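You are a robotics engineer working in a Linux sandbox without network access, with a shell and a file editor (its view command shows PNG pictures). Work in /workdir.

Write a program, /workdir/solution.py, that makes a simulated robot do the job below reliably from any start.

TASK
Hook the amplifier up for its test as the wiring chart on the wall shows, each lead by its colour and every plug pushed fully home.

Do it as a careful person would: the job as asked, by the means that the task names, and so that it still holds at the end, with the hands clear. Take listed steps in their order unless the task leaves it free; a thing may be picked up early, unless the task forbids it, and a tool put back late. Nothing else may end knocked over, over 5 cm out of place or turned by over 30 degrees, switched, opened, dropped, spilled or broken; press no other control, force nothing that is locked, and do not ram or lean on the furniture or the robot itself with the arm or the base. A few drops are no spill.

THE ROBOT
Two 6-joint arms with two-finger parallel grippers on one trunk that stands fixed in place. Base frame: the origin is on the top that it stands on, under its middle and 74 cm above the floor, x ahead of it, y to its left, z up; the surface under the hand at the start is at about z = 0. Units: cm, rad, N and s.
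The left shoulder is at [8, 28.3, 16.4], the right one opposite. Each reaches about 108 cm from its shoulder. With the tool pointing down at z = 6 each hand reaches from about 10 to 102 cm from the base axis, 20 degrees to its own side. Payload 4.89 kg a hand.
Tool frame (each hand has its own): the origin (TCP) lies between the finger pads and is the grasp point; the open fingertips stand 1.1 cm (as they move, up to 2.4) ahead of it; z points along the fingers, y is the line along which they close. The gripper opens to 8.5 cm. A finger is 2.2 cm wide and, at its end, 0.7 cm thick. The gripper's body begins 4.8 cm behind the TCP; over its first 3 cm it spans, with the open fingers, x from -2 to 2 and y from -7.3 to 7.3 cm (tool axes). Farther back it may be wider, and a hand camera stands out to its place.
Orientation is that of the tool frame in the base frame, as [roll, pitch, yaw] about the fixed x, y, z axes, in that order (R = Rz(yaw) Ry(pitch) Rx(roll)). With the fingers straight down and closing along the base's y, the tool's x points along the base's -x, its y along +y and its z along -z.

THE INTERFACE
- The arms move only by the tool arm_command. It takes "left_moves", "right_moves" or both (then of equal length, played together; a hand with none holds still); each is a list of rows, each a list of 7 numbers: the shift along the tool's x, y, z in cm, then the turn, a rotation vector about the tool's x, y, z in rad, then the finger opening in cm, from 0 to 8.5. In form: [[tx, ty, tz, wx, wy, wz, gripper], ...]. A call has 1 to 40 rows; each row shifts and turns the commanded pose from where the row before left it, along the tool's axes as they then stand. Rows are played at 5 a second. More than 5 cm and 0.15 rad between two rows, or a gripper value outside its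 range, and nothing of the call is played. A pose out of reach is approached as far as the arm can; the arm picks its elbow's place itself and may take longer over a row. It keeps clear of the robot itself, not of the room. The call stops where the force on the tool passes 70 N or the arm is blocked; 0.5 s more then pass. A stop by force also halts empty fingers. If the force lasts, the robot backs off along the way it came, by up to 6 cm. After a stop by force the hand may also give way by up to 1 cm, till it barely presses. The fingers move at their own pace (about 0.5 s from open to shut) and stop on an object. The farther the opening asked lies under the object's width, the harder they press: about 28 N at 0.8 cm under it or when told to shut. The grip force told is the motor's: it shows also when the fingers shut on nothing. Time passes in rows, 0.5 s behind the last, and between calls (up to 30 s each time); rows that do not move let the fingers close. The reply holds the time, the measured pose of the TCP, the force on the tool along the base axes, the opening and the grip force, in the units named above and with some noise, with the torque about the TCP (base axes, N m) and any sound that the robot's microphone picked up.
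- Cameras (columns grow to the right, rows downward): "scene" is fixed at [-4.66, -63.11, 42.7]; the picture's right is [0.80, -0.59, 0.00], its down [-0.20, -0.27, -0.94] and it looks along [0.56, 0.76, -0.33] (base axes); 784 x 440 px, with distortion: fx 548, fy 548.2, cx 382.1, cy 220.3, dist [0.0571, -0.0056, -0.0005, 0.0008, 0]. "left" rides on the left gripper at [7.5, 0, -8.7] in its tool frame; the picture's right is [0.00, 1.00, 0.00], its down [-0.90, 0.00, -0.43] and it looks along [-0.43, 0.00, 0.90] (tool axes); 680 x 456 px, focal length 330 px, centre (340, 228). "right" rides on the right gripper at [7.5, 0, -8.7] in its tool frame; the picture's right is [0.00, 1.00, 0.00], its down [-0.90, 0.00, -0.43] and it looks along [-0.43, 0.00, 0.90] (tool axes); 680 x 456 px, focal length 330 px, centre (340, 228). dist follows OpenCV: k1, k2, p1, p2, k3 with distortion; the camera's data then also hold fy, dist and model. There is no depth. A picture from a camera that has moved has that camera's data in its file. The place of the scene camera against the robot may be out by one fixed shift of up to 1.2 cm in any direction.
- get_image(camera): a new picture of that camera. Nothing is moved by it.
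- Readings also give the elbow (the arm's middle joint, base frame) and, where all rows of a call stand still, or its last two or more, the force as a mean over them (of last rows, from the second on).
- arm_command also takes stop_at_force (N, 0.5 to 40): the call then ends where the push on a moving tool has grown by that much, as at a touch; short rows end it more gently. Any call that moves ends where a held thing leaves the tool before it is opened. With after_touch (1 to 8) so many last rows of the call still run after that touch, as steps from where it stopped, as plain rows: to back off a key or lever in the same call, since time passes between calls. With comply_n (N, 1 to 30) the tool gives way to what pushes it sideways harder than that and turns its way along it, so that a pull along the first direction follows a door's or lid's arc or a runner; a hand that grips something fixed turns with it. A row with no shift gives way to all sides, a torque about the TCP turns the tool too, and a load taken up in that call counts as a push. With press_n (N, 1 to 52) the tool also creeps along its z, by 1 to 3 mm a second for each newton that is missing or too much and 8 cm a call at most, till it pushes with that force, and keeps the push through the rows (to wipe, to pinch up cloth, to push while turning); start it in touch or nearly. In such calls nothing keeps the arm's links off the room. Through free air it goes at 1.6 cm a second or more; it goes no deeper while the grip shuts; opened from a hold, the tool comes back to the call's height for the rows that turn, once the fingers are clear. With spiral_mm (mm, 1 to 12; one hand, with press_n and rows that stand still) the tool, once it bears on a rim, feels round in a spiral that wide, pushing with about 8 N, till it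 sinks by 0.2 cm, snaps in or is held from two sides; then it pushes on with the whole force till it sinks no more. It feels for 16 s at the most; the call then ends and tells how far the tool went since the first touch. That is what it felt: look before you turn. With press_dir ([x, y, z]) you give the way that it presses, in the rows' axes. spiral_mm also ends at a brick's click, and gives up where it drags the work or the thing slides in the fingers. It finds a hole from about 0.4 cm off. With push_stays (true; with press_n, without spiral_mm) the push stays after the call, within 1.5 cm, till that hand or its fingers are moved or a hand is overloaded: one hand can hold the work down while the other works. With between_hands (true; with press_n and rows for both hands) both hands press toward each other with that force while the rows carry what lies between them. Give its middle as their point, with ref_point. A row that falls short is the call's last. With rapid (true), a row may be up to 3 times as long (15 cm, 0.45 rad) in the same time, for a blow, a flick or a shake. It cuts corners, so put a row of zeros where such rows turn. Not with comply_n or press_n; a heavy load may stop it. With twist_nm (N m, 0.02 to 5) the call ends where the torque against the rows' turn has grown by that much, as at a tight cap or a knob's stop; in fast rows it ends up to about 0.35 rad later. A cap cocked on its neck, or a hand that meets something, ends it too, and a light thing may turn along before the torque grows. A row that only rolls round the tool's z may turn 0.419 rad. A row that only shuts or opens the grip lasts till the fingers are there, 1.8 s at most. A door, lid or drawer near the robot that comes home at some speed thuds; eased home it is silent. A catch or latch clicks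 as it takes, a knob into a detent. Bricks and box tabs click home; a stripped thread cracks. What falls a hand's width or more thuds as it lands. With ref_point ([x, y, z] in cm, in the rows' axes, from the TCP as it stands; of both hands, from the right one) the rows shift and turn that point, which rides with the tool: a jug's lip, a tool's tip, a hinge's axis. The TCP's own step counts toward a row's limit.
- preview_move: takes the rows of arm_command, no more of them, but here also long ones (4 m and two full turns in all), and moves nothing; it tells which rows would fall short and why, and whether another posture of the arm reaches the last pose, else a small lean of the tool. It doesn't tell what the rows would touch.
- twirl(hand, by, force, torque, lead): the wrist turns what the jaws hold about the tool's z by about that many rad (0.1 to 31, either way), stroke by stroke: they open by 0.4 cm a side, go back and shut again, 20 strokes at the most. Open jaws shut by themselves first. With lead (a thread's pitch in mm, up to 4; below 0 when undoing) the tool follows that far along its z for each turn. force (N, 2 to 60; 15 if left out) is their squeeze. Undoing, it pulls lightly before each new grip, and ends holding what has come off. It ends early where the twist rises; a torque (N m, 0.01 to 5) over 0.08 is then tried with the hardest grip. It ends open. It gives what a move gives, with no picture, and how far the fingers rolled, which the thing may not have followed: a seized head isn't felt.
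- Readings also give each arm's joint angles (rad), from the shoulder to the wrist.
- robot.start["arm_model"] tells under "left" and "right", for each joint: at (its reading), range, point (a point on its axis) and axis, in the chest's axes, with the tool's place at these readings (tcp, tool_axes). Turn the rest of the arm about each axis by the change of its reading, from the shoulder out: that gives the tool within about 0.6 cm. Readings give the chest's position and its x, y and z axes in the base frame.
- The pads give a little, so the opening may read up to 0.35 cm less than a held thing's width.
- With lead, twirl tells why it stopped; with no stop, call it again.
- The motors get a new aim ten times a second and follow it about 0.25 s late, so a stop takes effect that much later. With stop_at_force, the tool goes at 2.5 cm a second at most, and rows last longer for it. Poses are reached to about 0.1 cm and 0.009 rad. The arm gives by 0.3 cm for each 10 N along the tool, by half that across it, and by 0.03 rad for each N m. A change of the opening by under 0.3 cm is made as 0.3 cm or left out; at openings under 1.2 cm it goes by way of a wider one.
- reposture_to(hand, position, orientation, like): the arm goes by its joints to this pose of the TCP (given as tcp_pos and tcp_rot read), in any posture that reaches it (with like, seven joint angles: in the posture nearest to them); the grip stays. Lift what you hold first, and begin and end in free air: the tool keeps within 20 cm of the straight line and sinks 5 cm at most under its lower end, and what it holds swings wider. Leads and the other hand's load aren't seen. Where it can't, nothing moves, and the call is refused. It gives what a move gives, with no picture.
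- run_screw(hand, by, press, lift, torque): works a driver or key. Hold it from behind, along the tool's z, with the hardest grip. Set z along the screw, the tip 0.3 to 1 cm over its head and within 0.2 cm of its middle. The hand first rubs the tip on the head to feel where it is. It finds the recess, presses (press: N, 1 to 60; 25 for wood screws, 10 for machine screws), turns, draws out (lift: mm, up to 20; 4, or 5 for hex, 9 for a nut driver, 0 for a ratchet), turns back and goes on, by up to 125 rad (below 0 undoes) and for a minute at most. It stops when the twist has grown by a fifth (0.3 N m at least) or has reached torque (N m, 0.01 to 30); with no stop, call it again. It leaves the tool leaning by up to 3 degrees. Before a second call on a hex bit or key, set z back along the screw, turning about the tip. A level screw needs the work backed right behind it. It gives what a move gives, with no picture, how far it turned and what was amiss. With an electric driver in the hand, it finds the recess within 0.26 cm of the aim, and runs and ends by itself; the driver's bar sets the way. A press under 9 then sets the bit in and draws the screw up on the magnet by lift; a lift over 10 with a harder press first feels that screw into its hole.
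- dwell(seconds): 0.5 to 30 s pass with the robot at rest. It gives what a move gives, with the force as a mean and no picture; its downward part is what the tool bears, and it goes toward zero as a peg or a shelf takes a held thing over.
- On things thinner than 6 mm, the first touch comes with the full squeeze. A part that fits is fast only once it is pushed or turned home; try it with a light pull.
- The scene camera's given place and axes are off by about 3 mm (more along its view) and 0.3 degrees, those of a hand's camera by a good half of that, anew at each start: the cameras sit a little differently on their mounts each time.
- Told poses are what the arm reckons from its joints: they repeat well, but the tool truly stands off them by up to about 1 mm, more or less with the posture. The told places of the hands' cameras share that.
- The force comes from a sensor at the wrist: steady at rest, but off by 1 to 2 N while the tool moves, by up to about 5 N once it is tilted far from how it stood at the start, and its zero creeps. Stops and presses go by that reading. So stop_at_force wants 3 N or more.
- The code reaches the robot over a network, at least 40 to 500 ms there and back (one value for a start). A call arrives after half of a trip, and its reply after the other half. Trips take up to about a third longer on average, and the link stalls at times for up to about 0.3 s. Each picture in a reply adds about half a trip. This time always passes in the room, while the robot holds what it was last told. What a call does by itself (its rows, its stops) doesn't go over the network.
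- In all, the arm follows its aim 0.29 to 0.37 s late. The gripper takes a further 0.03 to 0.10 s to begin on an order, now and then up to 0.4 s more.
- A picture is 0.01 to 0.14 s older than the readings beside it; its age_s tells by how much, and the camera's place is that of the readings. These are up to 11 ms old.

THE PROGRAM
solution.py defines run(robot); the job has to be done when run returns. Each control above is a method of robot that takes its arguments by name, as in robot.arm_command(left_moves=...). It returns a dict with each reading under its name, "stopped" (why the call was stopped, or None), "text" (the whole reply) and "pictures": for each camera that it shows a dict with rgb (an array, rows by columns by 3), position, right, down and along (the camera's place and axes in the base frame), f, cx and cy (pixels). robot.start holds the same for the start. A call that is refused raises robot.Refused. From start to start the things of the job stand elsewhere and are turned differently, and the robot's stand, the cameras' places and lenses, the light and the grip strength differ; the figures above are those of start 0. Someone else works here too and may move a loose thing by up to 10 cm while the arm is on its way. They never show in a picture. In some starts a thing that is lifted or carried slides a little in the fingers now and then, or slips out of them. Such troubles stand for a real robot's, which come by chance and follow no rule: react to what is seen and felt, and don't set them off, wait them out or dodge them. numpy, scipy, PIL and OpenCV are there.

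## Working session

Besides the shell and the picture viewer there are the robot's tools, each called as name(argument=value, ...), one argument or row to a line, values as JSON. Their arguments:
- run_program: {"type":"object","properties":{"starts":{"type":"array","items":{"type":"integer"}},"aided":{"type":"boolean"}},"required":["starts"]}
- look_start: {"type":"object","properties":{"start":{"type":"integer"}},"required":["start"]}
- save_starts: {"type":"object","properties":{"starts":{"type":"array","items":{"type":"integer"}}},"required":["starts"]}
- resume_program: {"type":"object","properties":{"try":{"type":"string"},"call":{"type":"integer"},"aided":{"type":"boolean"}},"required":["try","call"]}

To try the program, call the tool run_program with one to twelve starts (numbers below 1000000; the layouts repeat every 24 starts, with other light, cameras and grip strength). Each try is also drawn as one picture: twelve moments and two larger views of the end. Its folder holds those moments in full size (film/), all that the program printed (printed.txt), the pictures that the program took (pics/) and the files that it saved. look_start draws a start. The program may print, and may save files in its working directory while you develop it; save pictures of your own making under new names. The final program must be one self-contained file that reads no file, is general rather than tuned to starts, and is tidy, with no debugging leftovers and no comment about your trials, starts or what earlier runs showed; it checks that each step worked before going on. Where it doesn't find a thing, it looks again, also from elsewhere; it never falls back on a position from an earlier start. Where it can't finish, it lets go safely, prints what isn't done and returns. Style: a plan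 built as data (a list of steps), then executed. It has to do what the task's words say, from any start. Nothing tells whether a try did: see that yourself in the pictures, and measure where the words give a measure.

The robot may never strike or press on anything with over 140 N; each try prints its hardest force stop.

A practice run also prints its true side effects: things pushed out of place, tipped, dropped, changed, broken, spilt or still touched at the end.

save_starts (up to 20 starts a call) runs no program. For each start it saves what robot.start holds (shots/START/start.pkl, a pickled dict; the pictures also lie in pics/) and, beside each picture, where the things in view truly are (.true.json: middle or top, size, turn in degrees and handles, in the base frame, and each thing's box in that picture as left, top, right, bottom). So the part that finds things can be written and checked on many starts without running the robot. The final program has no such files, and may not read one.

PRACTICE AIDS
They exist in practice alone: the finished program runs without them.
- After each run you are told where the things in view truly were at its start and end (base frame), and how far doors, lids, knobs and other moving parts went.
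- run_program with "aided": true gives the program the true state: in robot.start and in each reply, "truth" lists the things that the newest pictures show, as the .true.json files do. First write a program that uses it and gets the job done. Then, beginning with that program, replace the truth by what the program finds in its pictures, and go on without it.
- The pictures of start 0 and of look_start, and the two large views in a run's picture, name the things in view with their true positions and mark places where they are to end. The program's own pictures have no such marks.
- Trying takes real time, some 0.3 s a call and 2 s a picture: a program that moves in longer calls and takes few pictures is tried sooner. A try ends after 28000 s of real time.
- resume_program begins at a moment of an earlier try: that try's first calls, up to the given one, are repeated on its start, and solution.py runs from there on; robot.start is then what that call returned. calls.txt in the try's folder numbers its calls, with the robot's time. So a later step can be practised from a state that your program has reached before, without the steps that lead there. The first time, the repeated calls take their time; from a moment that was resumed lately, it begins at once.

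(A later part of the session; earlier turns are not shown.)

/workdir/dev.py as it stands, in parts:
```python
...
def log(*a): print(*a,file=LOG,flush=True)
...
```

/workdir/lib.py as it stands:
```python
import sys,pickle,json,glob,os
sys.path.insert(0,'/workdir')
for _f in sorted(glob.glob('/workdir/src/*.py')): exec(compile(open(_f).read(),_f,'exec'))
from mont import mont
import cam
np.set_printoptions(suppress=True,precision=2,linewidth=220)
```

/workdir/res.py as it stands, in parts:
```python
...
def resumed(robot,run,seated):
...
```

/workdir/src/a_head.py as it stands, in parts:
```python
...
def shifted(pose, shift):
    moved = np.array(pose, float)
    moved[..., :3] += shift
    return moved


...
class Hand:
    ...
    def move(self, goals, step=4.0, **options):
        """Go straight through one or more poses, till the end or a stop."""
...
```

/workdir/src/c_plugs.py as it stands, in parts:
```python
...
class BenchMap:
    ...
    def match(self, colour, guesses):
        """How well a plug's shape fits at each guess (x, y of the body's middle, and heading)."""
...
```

```bash
cd /workdir; R=runs/014_start15; ls $R; grep -n -E "^\s+\[(33[5-9]|34[0-9]|35[0-9]|36[0-9]|37[0-2])\]|^take" $R/log.txt | sed -n '1,200p' | awk '/\[335\]/,/\[372\]/' | cut -c1-230; grep -E "^gap|^prof" $R/log.txt | tail -20 | cut -c1-200
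```

```text
calls.txt
film
film.png
log.txt
pics
printed.txt
run.pkl
solution.py
325:  [335] pic
327:take drag [335] black(39.7,31.6,63;0.51) cost 2.1 clut 0.24 ang [45.  0.  0.] at [34.9 23.5] to [27.8 16.5]
328:  [338] t=444 (1) n=8  [34.96 23.44  8.95] F [0.7, 0.1, 0.0] o 1.51 
329:  [339] t=447 (3) n=13 {'stop_at_force': 8} [35.03 23.41  2.48] F [0.3, 0.0, 0.4] o 1.51 
330:  [340] t=448 (1) n=1  [34.96 23.57  2.49] F [0.4, 0.2, 0.4] o 1.51 
331:  [341] t=449 (2) n=1  [34.97 23.57  2.49] F [0.2, 0.1, 0.7] o 0.24  left_mean force: [0.27, 0.06, 0.42]
332:  [342] t=455 (17) n=23 {'stop_at_force': 8} [27.86 16.43  3.29] F [6.7, 2.8, 0.7] o 0.24 
333:  [343] t=457 (6) n=1  [28.06 16.45  3.36] F [1.5, 1.4, 0.2] o 1.51  left_mean force: [1.82, 1.38, -0.1]
334:  [344] t=458 (4) n=3  [27.9  16.5   8.74] F [7.8, 3.5, -3.0] o 1.56 
335:  [346] t=461 (9) n=8  [33.21 15.15 15.52] F [9.5, 7.0, -15.5] o 1.51 stopped in row 7 (left hand): the force on the tool passed its limit at 99 N (the readings
336:  [348] t=464 (6) n=3  [34.6  15.74 16.72] F [8.7, 7.8, -22.8] o 1.48 stopped in row 3 (left hand): the force on the tool passed its limit at 111 N (the reading
337:  [350] t=467 (8) n=7  [40.66 19.62 17.42] F [-1.7, -0.4, -23.8] o 1.48 stopped in row 7 (left hand): the force on the tool passed its limit at 70 N (the readings
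338:  [352] t=469 (5) n=6  [38.04 12.32 16.08] F [3.3, 11.9, -19.8] o 1.12 stopped in row 5 (left hand): the force on the tool passed its limit at 97 N (the readings
339:  [354] t=472 (5) n=6  [39.66 15.02 17.1 ] F [0.5, 7.3, -23.7] o 1.48 stopped in row 5 (left hand): the force on the tool passed its limit at 90 N (the readings
340:  [356] t=474 (4) n=5  [37.76 13.75 16.77] F [3.9, 9.6, -21.5] o 1.24 stopped in row 3 (left hand): the force on the tool passed its limit at 84 N (the readings
341:  [358] t=476 (4) n=6  [36.91 13.51 16.49] F [5.3, 9.8, -19.3] o 1.56 stopped in row 3 (left hand): the force on the tool passed its limit at 84 N (the readings
342:  [360] t=478 (4) n=5  [35.63 16.61 17.54] F [9.8, 6.4, -28.5] o 1.56 stopped in row 3 (left hand): the force on the tool passed its limit at 84 N (the readings
343:  [362] t=480 (4) n=6  [36.8  13.48 16.74] F [6.3, 13.9, -25.0] o 1.51 stopped in row 3 (left hand): the force on the tool passed its limit at 109 N (the reading
344:  [364] t=482 (4) n=6  [36.28 12.96 16.32] F [7.0, 15.7, -16.2] o 1.51 stopped in row 3 (left hand): the force on the tool passed its limit at 109 N (the reading
345:  [366] t=484 (4) n=7  [36.87 12.75 16.47] F [5.4, 12.0, -19.2] o 1.15 stopped in row 4 (left hand): the force on the tool passed its limit at 86 N (the readings
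346:  [368] t=486 (4) n=8  [36.63 22.81 21.71] F [0.4, 0.3, -1.0] o 1.6 
347:  [369] pic
349:  [371] t=489 (1) n=7  [42.68 16.37 16.06] F [-0.2, 0.5, -0.2] o 1.6 
350:  [372] pic
gap red -0.0400000000000002
gap black -0.08000000000000018
gap yellow -0.0400000000000002
gap green -0.0400000000000002
gap black 0.11999999999999977
gap yellow 0.03999999999999976
gap green 0.03999999999999976
prof blue -2.65:0:-0,0 -2.49:0:-0,-0 -2.26:1:-0,0 -2.05:1:-0,-0 -1.90:1:-1,0 -1.70:1:-0,-0 -1.41:1:-0,-0 -1.27:1:-0,0 -1.03:1:-0,0 -0.90:1:-0,-0 -0.68:1:-0,-0 -0.48:0:-0,-0 -0.28:1:-0,0 -0.12:3:0,-0 -
gap blue -0.08000000000000018
gap white -0.0400000000000002
gap red -0.08000000000000018
gap blue None
gap white -2.220446049250313e-16
gap red -2.220446049250313e-16
gap black -0.0400000000000002
gap yellow -0.0400000000000002
gap green -2.220446049250313e-16
gap black 0.07999999999999974
gap yellow -2.220446049250313e-16
gap green -2.220446049250313e-16
```

```bash
cd /workdir; R=runs/014_start14; sed -n 88,96p $R/calls.txt | cut -c1-400; grep -E "spiral" $R/log.txt | cut -c1-330 | head -8;  grep -E "^prof black" runs/014*/log.txt | cut -c1-260
```

```text
88 127.1 s arm_command
89 127.2 s preview_move
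90 131.6 s arm_command
91 133.7 s arm_command
92 151.8 s arm_command
93 153.4 s arm_command
94 155.5 s arm_command
95 155.6 s preview_move
96 160.0 s arm_command
  [71] t=103 (15) n=5 {'press_n': 8, 'spiral_mm': 7} [44.95 -3.95  5.94] F [-1.7, -0.3, 0.1] o 1.19 stopped in row 5 (left hand): it sank and bears again, or is held from two sides; the comm left_mean force: [-7.17, 0.23, 1.26] the left tool went since the first touch: [0.27, -0.01, -0.01]
  [92] t=152 (37) n=5 {'press_n': 8, 'spiral_mm': 7} [44.97 13.11  5.91] F [-9.8, 4.7, 3.9] o 1.19  left_mean force: [-6.35, 0.45, 0.68] the left tool went since the first touch: [0.31, 0.02, -0.08]
  [113] t=207 (40) n=5 {'press_n': 8, 'spiral_mm': 7} [45.04 13.21  5.84] F [-6.9, -4.7, -4.5] o 1.19  left_mean force: [-6.08, -0.63, 0.98] the left tool went since the first touch: [0.36, 0.1, -0.14]
  [133] t=262 (38) n=5 {'press_n': 8, 'spiral_mm': 7} [45.01 13.2   5.77] F [-5.9, -7.0, -8.7] o 1.19  left_mean force: [-6.28, -0.31, 0.77] the left tool went since the first touch: [0.35, 0.12, -0.15]
  [153] t=306 (15) n=5 {'press_n': 8, 'spiral_mm': 7} [44.85 13.1   5.97] F [-0.4, 1.2, 2.0] o 1.19 stopped in row 5 (left hand): it sank and bears again, or is held from two sides; the comm left_mean force: [-6.23, -0.01, 1.87] the left tool went since the first touch: [0.25, 0.02, 0.02]
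  [184] t=357 (8) n=5 {'press_n': 8, 'spiral_mm': 7} [44.39 22.74  6.17] F [1.2, -0.7, -0.4] o 1.19 stopped in row 5 (left hand): it sank and bears again, or is held from two sides; the comm left_mean force: [-4.81, -0.06, 1.3] the left tool went since the first touch: [0.72, 0.07, 0.04]
  [213] t=403 (21) n=5 {'press_n': 8, 'spiral_mm': 7} [44.75 38.93  5.91] F [-0.9, 0.9, 0.2] o 1.19 stopped in row 5 (left hand): it sank and bears again, or is held from two sides; the comm left_mean force: [-6.49, -0.55, 0.73] the left tool went since the first touch: [0.58, -0.03, -0.03]
  [256] t=464 (19) n=5 {'press_n': 8, 'spiral_mm': 7} [43.66 27.58  6.05] F [-0.3, -0.4, 0.8] o 1.49 stopped in row 5 (left hand): it sank and bears again, or is held from two sides; the comm left_mean force: [-4.23, -0.09, 1.58] the left tool went since the first touch: [0.55, 0.1, 0.05]
runs/014_start1/log.txt:prof black -0.21:7:1,2 -0.22:13:0,1 -0.17:16:0,1 0.17:12*:-2,-3 0.22:18:-0,-1 0.21:7:0,-1 tilt 0.14 0.03
runs/014_start1/log.txt:prof black -0.15:7:0,2 -0.15:10:-0,0 -0.04:13:1,1 0.19:12*:0,0 0.25:17:1,2 0.25:6:-2,-3 tilt 0.24 0.01
runs/014_start12/log.txt:prof black -0.21:7:-1,-1 -0.21:14:-0,2 -0.17:19:-1,-0 -0.17:26:-1,1 -0.03:28:1,1 0.16:28:-2,-0 0.30:27:-2,-1 0.59:25:1,0 0.74:27:-1,0 0.71:13:1,0 tilt 0.15 0.03
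runs/014_start12/log.txt:prof black -0.68:1:0,0 -0.45:2:-1,0 -0.35:3:1,1 -0.33:10:0,2 -0.32:15:-1,1 -0.30:19:-0,2 0.00:17*:0,0 0.01:22:0,2 -0.02:11:-0,-1 tilt 0.00 0.02
runs/014_start12/log.txt:prof black 0.02:9:-0,1 0.17:12*:1,2 0.17:15:-2,0 0.15:8:-1,-1 tilt 0.15 0.02
runs/014_start14/log.txt:prof black -0.38:8:2,2 -0.37:13:1,1 -0.31:16:0,1 -0.06:14*:-0,0 0.09:16:1,1 0.08:7:-1,-1 tilt 0.16 0.02
runs/014_start14/log.txt:prof black -0.49:7:2,3 -0.47:13:1,2 -0.41:17:0,3 -0.34:20:0,1 -0.04:16*:-0,-0 0.08:20:2,1 0.07:5:0,-3 tilt 0.16 0.02
runs/014_start15/log.txt:prof black 0.01:6:1,1 -0.05:5:-0,-0 tilt 0.15 0.01
runs/014_start15/log.txt:prof black -0.29:8:2,1 -0.28:12:1,2 -0.27:18:0,1 -0.25:26:-1,3 -0.25:28:1,1 -0.25:37:-2,3 -0.25:37:-1,3 -0.27:36:-2,-0 -0.27:36:-2,-0 -0.27:37:3,1 -0.26:36:-2,0 -0.26:36:-2,0 -0.26:36:-1,0 -0.26:37:3,1 -0.26:36:-2,-0 -0.26:36:-2,-0 -0.
runs/014_start15/log.txt:prof black -0.70:-0:0,-0 -0.54:0:0,-0 -0.29:0:-0,-0 -0.08:0:0,-0 0.04:1:-0,-0 0.27:0:-0,0 0.51:0:-0,-0 0.71:0:0,-1 0.70:0:-0,-1 tilt -0.00 0.00
runs/014_start15/log.txt:prof black -0.44:8:1,2 -0.40:12:-1,3 -0.39:18:0,2 -0.38:24:0,1 -0.33:30:2,2 -0.31:34:-0,0 -0.31:34:0,0 -0.32:35:0,0 -0.32:35:0,0 -0.32:34:0,0 -0.31:32:-2,0 -0.29:38:-1,-1 -0.29:39:-1,2 -0.28:38:-1,-1 -0.28:39:-1,-1 -0.28:39:-1,2 -0.27:
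runs/014_start15/log.txt:prof black -0.71:-0:-1,-0 -0.49:0:-1,-0 -0.44:6:-1,-1 -0.33:9:-2,-1 -0.24:11:-2,-1 -0.19:16:-2,1 -0.06:16:-1,1 0.15:17*:-0,2 0.16:21:-1,3 0.14:10:-2,-0 tilt -0.00 0.02
runs/014_start2/log.txt:prof black -0.23:6:-1,2 -0.23:11:0,0 -0.04:12:-1,1 0.10:12*:-1,1 0.23:13:-0,-1 0.22:8:-0,0 tilt 0.15 0.02
runs/014_start2/log.txt:prof black 0.21:7:-2,2 0.19:-1:-4,-3 tilt 0.14 0.01
runs/014_start22/log.txt:prof black -0.25:6:0,1 -0.25:12:0,-1 -0.17:16:-1,0 -0.13:19:0,1 0.24:14*:-2,-0 0.28:21:0,1 0.25:9:-0,-2 tilt 0.16 0.02
runs/014_start22/log.txt:prof black -0.29:6:1,1 -0.27:12:1,1 -0.24:17:-1,1 -0.15:20:-1,2 0.18:15*:-0,-2 0.24:20:-0,-0 0.22:8:-0,-4 tilt 0.15 0.02
```

```bash
cd /workdir; R=runs/014_start15; grep -E "^prof blue" $R/log.txt | cut -c1-620 | sed 's/:-\?[0-9]*,-\?[0-9]*//g'; grep -n -E "pic$" $R/log.txt | tail -8 | tr '\n' ' '; cat look.py; python - <<'E'
import re,numpy as np
for run in ['014_start12','014_start2','014_start22']:
    p=None;tot=0;n=0
    for l in open(f'/workdir/runs/{run}/log.txt'):
        m=re.match(r"\s+\[(\d+)\] t=(\d+) \((\d+)\) n=(\d+) (\{.*\})? ?\[(.*?)\] F",l)
        if m:
            q=np.array(m[6].split(),float)
            if p is not None and not m[5] and int(m[4])>1 and int(m[1])>45: tot+=np.linalg.norm(q-p); n+=1
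            p=q
    print(run,tot,n)
E
```

```text
prof blue -0.95:8 -0.94:11 -0.82:17 -0.55:14 -0.39:14 -0.19:14 0.02:14* 0.17:17 0.17:3 tilt 0.15 0.02
prof blue -1.06:8 -1.04:13 -0.98:17 -0.78:18 -0.63:17 -0.48:18 -0.34:22 -0.25:24 -0.18:29 -0.12:32 0.01:35 0.02:35 0.02:33 0.02:33 0.03:35 0.04:33 0.04:34 0.05:34 0.05:34 0.05:34 0.05:34 0.06:32 0.13:38 0.15:36 0.15:36 0.15:36 0.16:37 0.16:37 0.17:37 0.17:36 0.14:13 tilt 0.16 0.02
prof blue -2.79:0 -2.56:1 -2.40:0 -2.16:1 -1.92:0 -1.77:0 -1.57:0 -1.35:0 -1.10:0 -0.98:1 -0.74:0 -0.51:1 -0.41:1 -0.14:1 -0.11:7 -0.10:13 -0.08:20 -0.08:24 -0.05:32 -0.05:34 -0.04:42 -0.04:50 -0.03:48 -0.03:45 -0.03:48 -0.03:46 -0.03:46 -0.03:46 -0.03:46 -0.03:46 -0.06:19 tilt -0.01 0.03
prof blue -2.66:0 -2.50:0 -2.25:1 -2.07:1 -1.86:1 -1.65:1 -1.49:1 -1.25:0 -1.08:0 -0.87:0 -0.63:0 -0.48:1 -0.24:0 -0.11:2 -0.09:10 -0.10:13 -0.09:21 -0.08:27 -0.05:35 -0.05:39 -0.04:46 -0.04:45 -0.04:45 -0.04:45 -0.04:45 -0.04:44 -0.04:44 -0.04:45 -0.03:45 -0.04:44 -0.10:14 tilt -0.01 0.03
prof blue -2.69:0 -2.44:1 -2.20:1 -2.08:1 -1.86:1 -1.62:1 -1.48:1 -1.27:1 -1.02:1 -0.92:0 -0.66:1 -0.46:1 -0.31:0 -0.11:3 -0.09:10 -0.08:15 -0.08:21 -0.07:25 -0.05:32 -0.03:38 -0.01:46 -0.02:45 -0.02:44 -0.02:44 -0.02:44 -0.02:44 -0.02:41 -0.01:48 -0.01:49 -0.01:48 -0.07:19 tilt -0.00 0.04
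prof blue -2.65:0 -2.49:0 -2.26:1 -2.05:1 -1.90:1 -1.70:1 -1.41:1 -1.27:1 -1.03:1 -0.90:1 -0.68:1 -0.48:0 -0.28:1 -0.12:3 -0.09:11 -0.08:14 -0.07:22 -0.07:28 -0.06:32 -0.04:39 -0.04:44 -0.04:47 -0.04:42 -0.04:43 -0.04:43 -0.04:43 -0.04:45 -0.04:45 -0.04:42 -0.04:42 -0.10:16 tilt -0.00 0.03
954:  [953] pic 996:  [993] pic 1001:  [996] pic 1006:  [999] pic 1011:  [1002] pic 1015:  [1005] pic 1019:  [1008] pic 1021:  [1011] pic # usage: look.py RUN:call,call RUN:call ... [-c cols] [-s scale]  -> flat views of the pictures before these calls, with detections
exec(open("/workdir/lib.py").read())
def load(run):
    d=pickle.load(open(f'/workdir/runs/{run}/run.pkl','rb'))
    st=pickle.load(open(f'/workdir/shots/{int(run.split("start")[1])%24}/start.pkl','rb'))
    room=Room(st); room.face,room.wall,room.sockets=d['face'],d['wall'],d['sockets']
    return d,room
def pic(d,c): return d['log'][c] if c<0 else [e for e in d['log'] if e[0]<=c][-1]
if __name__=='__main__':
  a=sys.argv[1:]; cols=int(a[a.index('-c')+1]) if '-c' in a else 3; sc=float(a[a.index('-s')+1]) if '-s' in a else 1
  ims=[]
  for arg in a:
    if ':' not in arg: continue
    run,calls=arg.split(':'); d,room=load(run)
    for c in calls.split(','):
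        n,p,_=pic(d,int(c)); v=View(p,d['mount'])
        im=np.ascontiguousarray(p['rgb'][:290,:,::-1]); im=np.clip(im*(110/np.median(im[:200])),0,255).astype(np.uint8)
        if '-d' in a:
            b=BenchMap(v,room)
            for col in PLUGS:
                for q in b.plugs(col):
                    print(n,col,q.front[:2],'%.0f %.2f'%(np.degrees(q.heading),q.score),b.shows(q))
        if '-w' not in a: im=im[:,120:560]
        im=cv2.rotate(np.ascontiguousarray(im),cv2.ROTATE_180)
        cv2.putText(im,f"{run[9:]}:{n} eye {v.eye[0]:.0f},{v.eye[1]:.0f},{v.eye[2]:.0f}",(4,14),0,0.5,(0,255,255),1); ims.append(im)
  mont(ims,cols,'v/t.png',sc)
014_start12 1056.6314687813926 68
014_start2 1167.344648737436 70
014_start22 1227.9831127075176 72
```

```bash
cd /workdir; grep -hE "^prof" runs/014*/log.txt | python -c "
import sys,collections
d=collections.defaultdict(list)
for l in sys.stdin:
    w=l.split(); p=[x.split(':') for x in w[2:-3]]
    if float(p[0][1].strip('*'))<3: continue
    s=[i for i,x in enumerate(p) if '*' in x[1]]
    d[w[1]].append(f'{p[0][0]}>'+(f'{p[s[0]][0]}@{max(float(x[1].strip(chr(42))) for x in p[:s[0]+1]):.0f}' if s else 'none'))
for k,v in d.items(): print(k,' '.join(v))
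"; grep -h spiral runs/014*/log.txt | grep -o 'first touch: .*' | tr -d '[],' | awk '{printf "%s/%.2f ", $3, sqrt($4*$4+$5*$5)}'; cat res.py
```

```text
green -0.88>0.07@12 -0.95>0.17@14 -1.09>0.12@22 -1.03>0.06@19 -1.00>0.06@14 -0.50>0.14@10 -1.19>none -1.00>0.01@12 -1.15>0.05@21 -0.95>0.13@16 -1.22>-0.19@18 -1.09>0.15@20 -0.94>0.09@16
black -0.21>0.17@16 -0.15>0.19@13 -0.21>none 0.02>0.17@12 -0.38>-0.06@16 -0.49>-0.04@20 0.01>none -0.29>none -0.44>none -0.23>0.10@12 0.21>none -0.25>0.24@19 -0.29>0.18@20
white -0.41>0.00@12 -0.30>0.30@22 -0.14>0.25@13 -0.03>0.26@14 -0.72>0.67@20 -0.44>0.01@22 -0.49>0.05@24 -0.28>0.24@18 -0.45>0.06@20 0.43>none -0.39>0.06@23 -0.10>0.25@16
blue -0.99>0.15@17 -0.68>-0.02@14 -0.84>0.00@11 -2.33>0.42@34 -1.33>-0.06@22 -1.05>0.02@14 -0.95>0.02@17 -1.06>none -0.95>0.12@17 -1.40>-0.30@16 -1.07>0.03@19 -0.88>0.03@15
red -0.13>0.22@10 -0.81>none 0.03>none -0.44>0.11@25 -0.33>0.24@25 -0.51>0.09@18 -1.16>-0.43@18 -0.43>0.03@15 -0.46>-0.17@14 -0.52>-0.10@13 -0.55>-0.04@17 -0.42>0.39@24
yellow -0.26>0.11@16 0.97>none -0.52>0.21@29 -0.44>-0.06@18 -0.62>-0.18@13 -0.40>-0.05@20 -0.45>0.13@24 -0.44>0.05@27 -0.47>0.02@14 -0.42>0.07@16 -0.43>-0.15@9 -0.45>0.07@16 -0.54>-0.10@14
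0.79/0.09 0.69/0.06 0.35/0.09 0.25/0.09 0.73/0.05 0.69/0.03 0.75/0.04 0.5/0.10 0.29/0.06 0.45/0.50 0.58/0.06 1.94/0.51 0.61/0.10 0.31/0.09 0.52/0.26 0.27/0.06 0.66/0.40 0.51/0.08 0.57/0.22 0.53/0.03 0.42/0.07 0.73/0.09 0.64/0.07 0.37/0.17 0.49/0.01 0.27/0.01 0.31/0.08 0.36/0.17 0.35/0.19 0.25/0.03 0.72/0.08 0.58/0.04 0.55/0.11 1.73/0.10 0.53/0.02 0.78/0.08 0.53/0.09 0.56/0.07 0.85/0.08 0.55/0.07 0.75/0.08 0.53/0.07 0.52/0.00 0.5/0.03 0.69/0.07 0.65/0.09 0.58/0.07 0.17/0.30 0.32/0.50 0.25/0.52 0.16/0.16 0.27/0.40 0.7/0.05 0.49/0.03 0.72/0.07 0.77/0.06 0.7/0.04 0.67/0.06 0.45/0.20 0.27/0.02 0.68/0.08 0.71/0.07 0.81/0.08 0.96/0.13 0.78/0.07 0.58/0.04 0.3/0.09 0.55/0.02 0.86/0.08 0.71/0.16 0.66/0.08 0.27/0.05 0.25/0.02 0.57/0.05 0.6/0.04 0.74/0.09 1.79/0.14 0.69/0.09 0.55/0.09 0.81/0.10 0.87/0.41 
CH=['blue','white','red','blue','white','red','black','yellow','green','black','yellow','green']
def resumed(robot,run,seated):
    d=pickle.load(open(f'/workdir/runs/{run}/run.pkl','rb'))
    st=pickle.load(open(f'/workdir/shots/{int(run.split("start")[1])%24}/start.pkl','rb'))
    for k in ('arm_model','chest position'): robot.start.setdefault(k,st[k])
    r=Spy(robot); job=Job(r); job.mount=d['mount']; room=job.room
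    room.face,room.wall,room.sockets=d['face'],d['wall'],d['sockets']; job.chart=CH
    room.seated={i:CH[i] for i in seated}; job.hand.grip=round(job.hand.opening,1); job.order=list(PLUGS)
    return job
```

```bash
cd /workdir; python look.py 014_start15:335,369,699,999,1002,1008 -c 3; ls runs/014_start15/film; grep -A14 "take insert 3" runs/014_start15/log.txt | cut -c1-260
```

```text
00_0s.png
01_49s.png
02_85s.png
03_141s.png
04_197s.png
05_313s.png
06_434s.png
07_654s.png
08_765s.png
09_943s.png
10_1104s.png
11_1354s.png
take insert 3 [754] blue(32.7,25.3,-69;0.83) cost 0.5 clut 0.00 ang [-69.  10.   0.] at [31.8 27.6] to [39.7 27.6]
  [757] t=1113 (2) n=12  [31.78 27.65  9.04] F [-0.1, -0.7, -0.1] o 2.64 
  [758] t=1116 (3) n=13 {'stop_at_force': 8} [31.8  27.64  2.54] F [-0.1, 0.0, 0.2] o 2.64 
  [759] t=1117 (2) n=1  [31.76 27.63  2.6 ] F [-1.7, 0.1, 2.8] o 1.48  left_mean force: [-1.07, -0.24, 1.9]
  [760] t=1120 (8) n=4 {'stop_at_force': 9.0} [31.77 27.64  9.06] F [-0.2, -0.1, -1.2] o 1.48 
  [762] t=1123 (9) n=11 {'stop_at_force': 9.0} [36.13 27.61  9.05] F [-1.0, -0.5, -0.4] o 1.48 
  [763] t=1125 (6) n=4 {'stop_at_force': 9.0} [36.08 27.53  5.81] F [-0.4, -0.3, 0.3] o 1.48 
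  [764] t=1131 (19) n=5 {'press_n': 8, 'spiral_mm': 7} [38.63 27.52  5.83] F [-1.9, -0.9, 0.1] o 1.48 stopped in row 5 (left hand): it sank and bears again, or is held from two sides; the comm left_mean force: [-4.3, -0.99, 0.81] the left tool went since the f
  [765] t=1132 (3) n=1  [38.63 27.49  5.83] F [-8.5, 0.7, 2.0] o 1.48 
  [766] t=1133 (3) n=1  [38.65 27.52  5.8 ] F [-12.6, 1.1, 2.9] o 1.48 
  [767] t=1134 (3) n=1  [38.71 27.51  5.81] F [-17.1, 1.2, 2.5] o 1.48 
  [768] t=1135 (3) n=1  [38.91 27.51  5.8 ] F [-18.3, 0.4, 1.7] o 1.48 
  [769] t=1136 (3) n=1  [39.06 27.52  5.8 ] F [-16.7, -2.0, -1.2] o 1.48 
  [770] t=1136 (3) n=1  [39.21 27.52  5.8 ] F [-18.1, -0.1, -1.4] o 1.48 
  [771] t=1137 (3) n=1  [39.35 27.49  5.78] F [-21.7, -2.1, 0.7] o 1.48 
```

View /workdir/v/t.png

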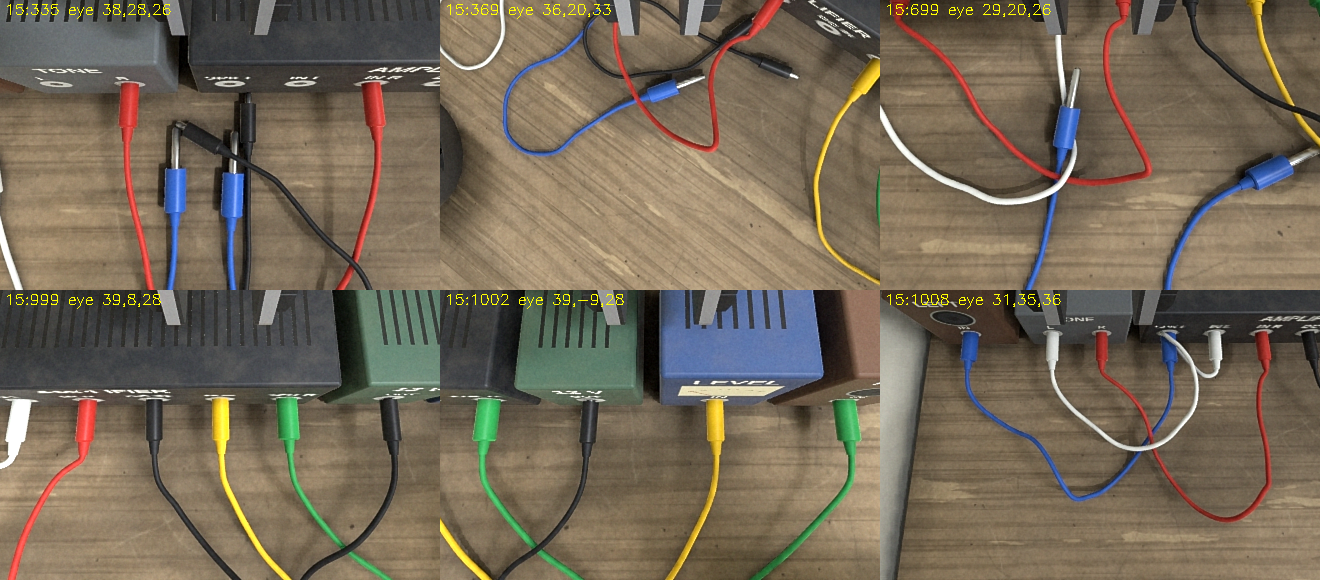

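```bash
cd /workdir; python look.py 014_start15:47,76,729,754 014_start14:273,300 -c 3
```

```text
(no output)
```

View /workdir/v/t.png

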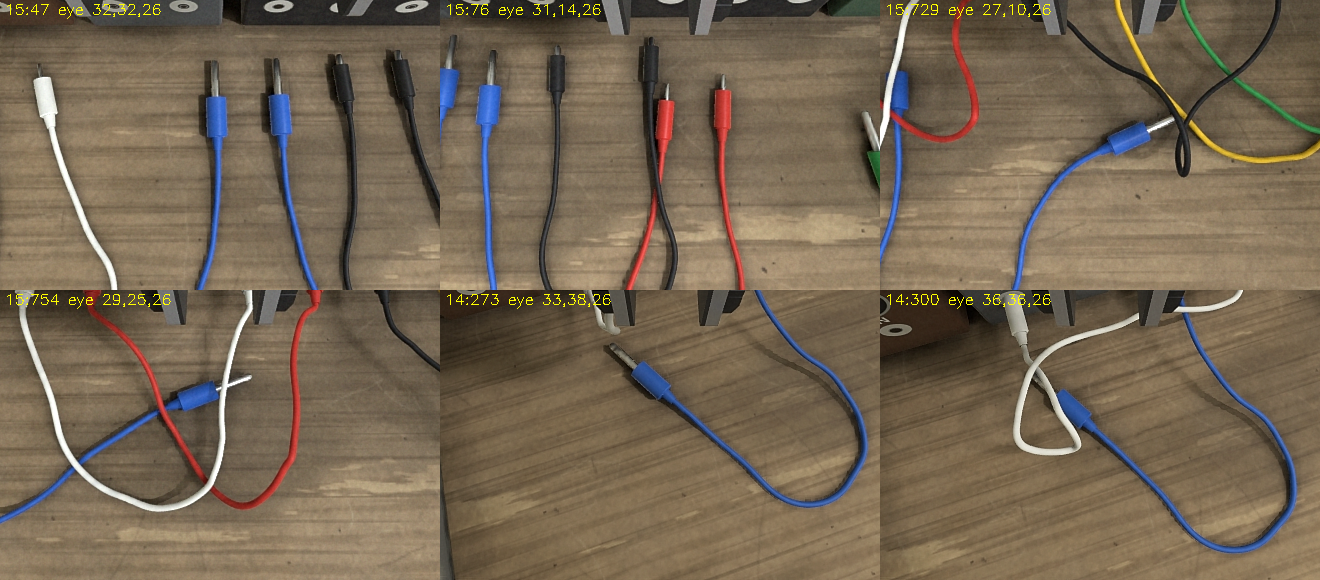

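```bash
cd /workdir; R=runs/014_start1; grep -A14 "take insert 10" $R/log.txt | head -16| cut -c1-330 | sed 's/stopped in row 5 (left hand)://; s/left_mean force: \[[^]]*\]//'; grep "^prof red" $R/log.txt | tail -2 | cut -c1-500; python look.py 014_start1:435,473,341 014_start2:106,126,135 -c 3
```

```text
take insert 10 [435] yellow(46.3,-9.2,-42;0.77) cost 1.8 clut 0.02 ang [-19.  24.   0.] at [44.  -7.6] to [44.5 -2.9]
  [438] t=805 (1) n=7  [44.11 -7.59  9.03] F [-0.2, -0.4, -0.2] o 3.36 
  [439] t=809 (2) n=13 {'stop_at_force': 8} [43.97 -7.73  2.71] F [-0.1, 0.0, -0.1] o 3.36 
  [440] t=810 (1) n=1  [44.04 -7.63  2.59] F [0.0, -0.2, 0.2] o 3.36 
  [441] t=812 (2) n=1  [43.68 -7.69  2.77] F [-10.9, -0.7, 4.4] o 1.15  
  [442] t=815 (8) n=4 {'stop_at_force': 9.0} [43.8  -7.64  8.91] F [-5.5, 0.0, -2.1] o 1.2 
  [444] t=819 (6) n=4 {'stop_at_force': 9.0} [42.64 -2.89  9.28] F [0.4, 0.1, -0.4] o 1.2 
  [445] t=821 (4) n=4 {'stop_at_force': 9.0} [42.48 -2.9   6.02] F [0.7, 0.5, -0.1] o 1.2 
  [446] t=837 (33) n=5 {'press_n': 8, 'spiral_mm': 7} [45.51 -2.43  6.28] F [-1.0, 0.3, -0.4] o 1.15  it sank and bears again, or is held from two sides; the comm  the left tool went since the first touch: [1.94, 0.4, 0.31]
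  [447] t=839 (2) n=1  [45.47 -2.43  6.23] F [-8.0, 0.6, 0.0] o 1.15 
  [448] t=840 (2) n=1  [45.38 -2.44  6.22] F [-5.2, -0.4, -1.9] o 1.15 
prof yellow 0.97:8:1,0 0.88:5:-0,-2 tilt 0.37 0.04
  [449] t=842 (2) n=1  [45.38 -2.44  6.22] F [-0.2, 0.1, -0.8] o 2.28  
  [450] t=843 (1) n=2  [45.38 -2.39  9.08] F [-3.4, -0.3, -2.6] o 2.23 
note press 10
--
prof red -0.81:8:0,2 -0.82:14:1,1 -0.82:19:0,0 -0.83:25:0,1 -0.82:33:2,3 -0.82:33:-0,1 -0.82:32:-0,-2 -0.83:34:-0,0 -0.83:33:-1,-2 -0.85:34:-1,1 -0.85:32:2,-2 -0.82:38:-0,1 -0.82:36:2,-1 -0.81:36:1,1 -0.81:37:-2,-1 -0.80:37:-2,-1 -0.81:37:1,1 -0.80:36:1,-1 -0.80:36:1,-1 -0.80:38:-1,-1 -0.80:38:-2,2 -0.80:36:0,-1 -0.80:36:1,-2 -0.81:38:-1,2 -0.78:37:-1,-1 -0.78:36:1,-1 -0.78:36:1,-1 -0.77:38:-2,2 -0.77:36:1,-1 -0.75:35:1,-1 -0.76:14:-1,-5 tilt 0.14 0.04
prof red -1.17:1:-0,0 -0.96:2:0,0 -0.89:7:0,0 -0.80:11:1,1 -0.57:10:-0,2 -0.54:14:0,2 -0.52:18:0,2 -0.46:24:-2,3 -0.18:16:-1,-0 0.10:19*:-2,4 0.12:25:0,3 0.06:9:-1,-1 tilt -0.00 0.03
```

View /workdir/v/t.png

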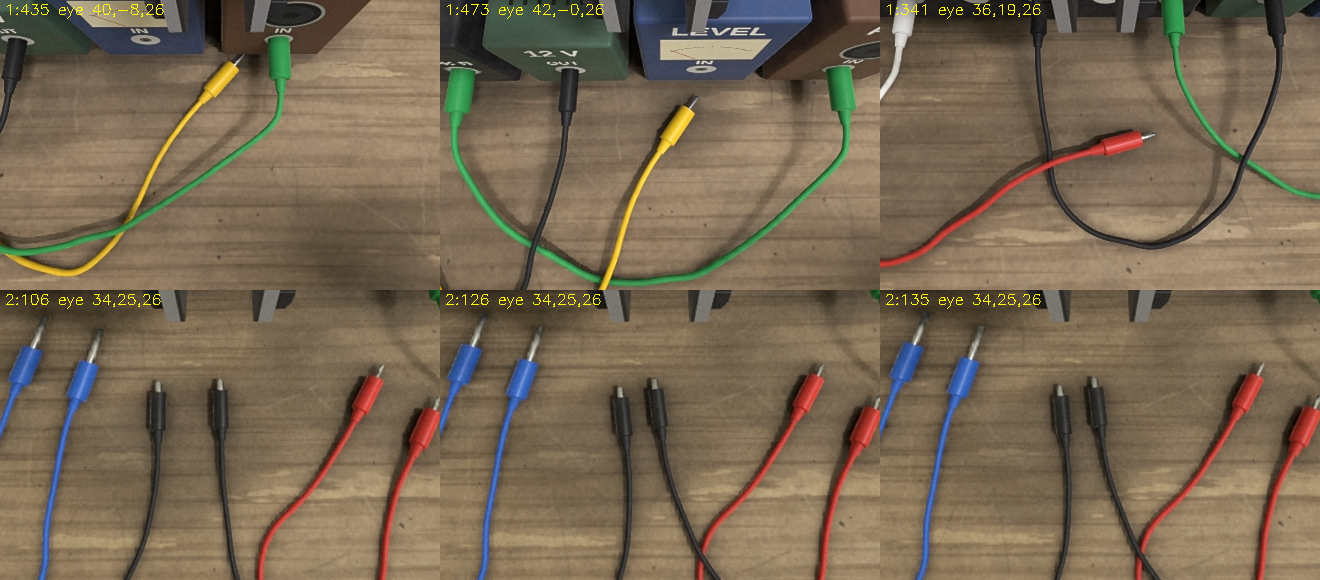

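```bash
cd /workdir; cat mk.sh; cat > exp.py <<'E'
def run(robot):
    job=resumed(robot,'014_start15',[2,5,7,10,8,11]); h=job.hand; r=job.robot
    def shot(n):
        cv2.imwrite(f'e{n}_l.png',r.get_image(camera='left')['pictures']['left']['rgb'][...,::-1])
        cv2.imwrite(f'e{n}_s.png',r.get_image(camera='scene')['pictures']['scene']['rgb'][...,::-1])
    def show(t,rep): print(t,h.pose[:4],h.force,(rep['stopped'] or '')[:60])
    show('rise',h.move(shifted(h.pose,[0,0,5.4]),2.0,stop_at_force=12)); shot(0)
    show('go',h.move(shifted(h.pose,[5,-1,7]),2.0,stop_at_force=12)); shot(1)
    f=h.force*[1,1,0]; 
    show('give',h.move(shifted(h.pose,4*f/np.linalg.norm(f)+[0,0,8.8-h.pose[2]]),2.0,stop_at_force=12)); shot(2)
    show('up',h.move(shifted(h.pose,[0,0,14]),2.0,stop_at_force=12)); shot(3)
E
cat dev.py res.py exp.py > tail.py; sh mk.sh tail.py
```

```text
cat /workdir/src/*.py /workdir/${1:-dev.py} > /workdir/solution.py && cd /tmp && python -c "import ast;ast.parse(open('/workdir/solution.py').read())"
```

resume_program(
  try="014_start15",
  call=343,
)

```text
start 15: the program ran to its end; ended at 475 s after 12 calls; force stops 0; side effects: none; picture: runs/015_start15/film.png
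truly, at the start (base frame, cm): blue patch lead middle [24.0, 29.2, 0.3]; blue plug middle [35.9, 32.0, 0.8], turned 92.0 degrees; blue plug middle [36.0, 27.2, 0.8], turned 92.0 degrees; white patch lead middle [25.3, 43.9, 0.3]; white plug middle [35.1, 49.6, 0.6], turned 108.0 degrees; white plug middle [36.6, 45.1, 0.6], turned 108.0 degrees; red patch lead middle [23.4, 11.9, 0.4]; red plug middle [34.2, 13.6, 0.6], turned 86.0 degrees; red plug middle [34.8, 9.1, 0.6], turned 86.0 degrees; black patch lead middle [26.7, 18.9, 0.4]; black plug middle [37.5, 22.0, 0.6], turned 94.0 degrees; black plug middle [37.8, 17.3, 0.6], turned 94.0 degrees; yellow patch lead middle [23.2, -24.2, 0.3]; yellow plug middle [31.1, -15.9, 0.6], turned 124.0 degrees; yellow plug middle [33.8, -19.9, 0.6], turned 124.0 degrees; green patch lead middle [19.9, -7.0, 0.3]
truly, at the end (base frame, cm): blue patch lead middle [22.3, 30.1, 0.3]; blue plug middle [36.3, 31.4, 0.8], turned 91.0 degrees; blue plug middle [30.5, 21.0, 0.8], turned 57.0 degrees; white patch lead middle [25.3, 43.9, 0.3]; white plug middle [35.1, 49.6, 0.6], turned 108.0 degrees; white plug middle [36.6, 45.1, 0.6], turned 108.0 degrees; red patch lead middle [31.3, 23.4, 2.7]; red plug middle [41.2, 34.2, 4.0], turned 92.0 degrees; red plug middle [41.2, 17.9, 4.0], turned 91.0 degrees; black patch lead middle [27.2, 18.7, 1.2]; black plug middle [38.2, 20.3, 0.8], turned 95.0 degrees; black plug middle [33.8, 24.9, 0.8], turned 157.0 degrees; yellow patch lead middle [31.2, -2.3, 1.9]; yellow plug middle [41.2, 8.3, 4.0], turned 91.0 degrees; green patch lead middle [32.1, -9.2, 2.3]; green plug middle [42.0, 3.5, 4.0], turned 90.0 degrees
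rise [27.9  16.53  8.64  0.78] [ 7.3  3.2 -2.9] 
go [32.6  15.81 14.58  0.78] [ 3.2  3.1 -5. ] stopped in row 5 (left hand): the force on the tool changed 
give [35.34 18.41  9.03  0.78] [-0.1 -0.1  0.3] 
up [35.36 18.49 23.02  0.78] [ 0.2 -0.1 -0.3]
```

```bash
cd /workdir; python - <<'E'
import cv2,numpy as np
ims=[cv2.imread(f'runs/015_start15/e{n}_l.png')[60:456,140:540] for n in range(4)]
cv2.imwrite('v/t.png',cv2.resize(np.hstack(ims),None,fx=0.8,fy=0.8,interpolation=cv2.INTER_AREA))
E
```

```text
(no output)
```

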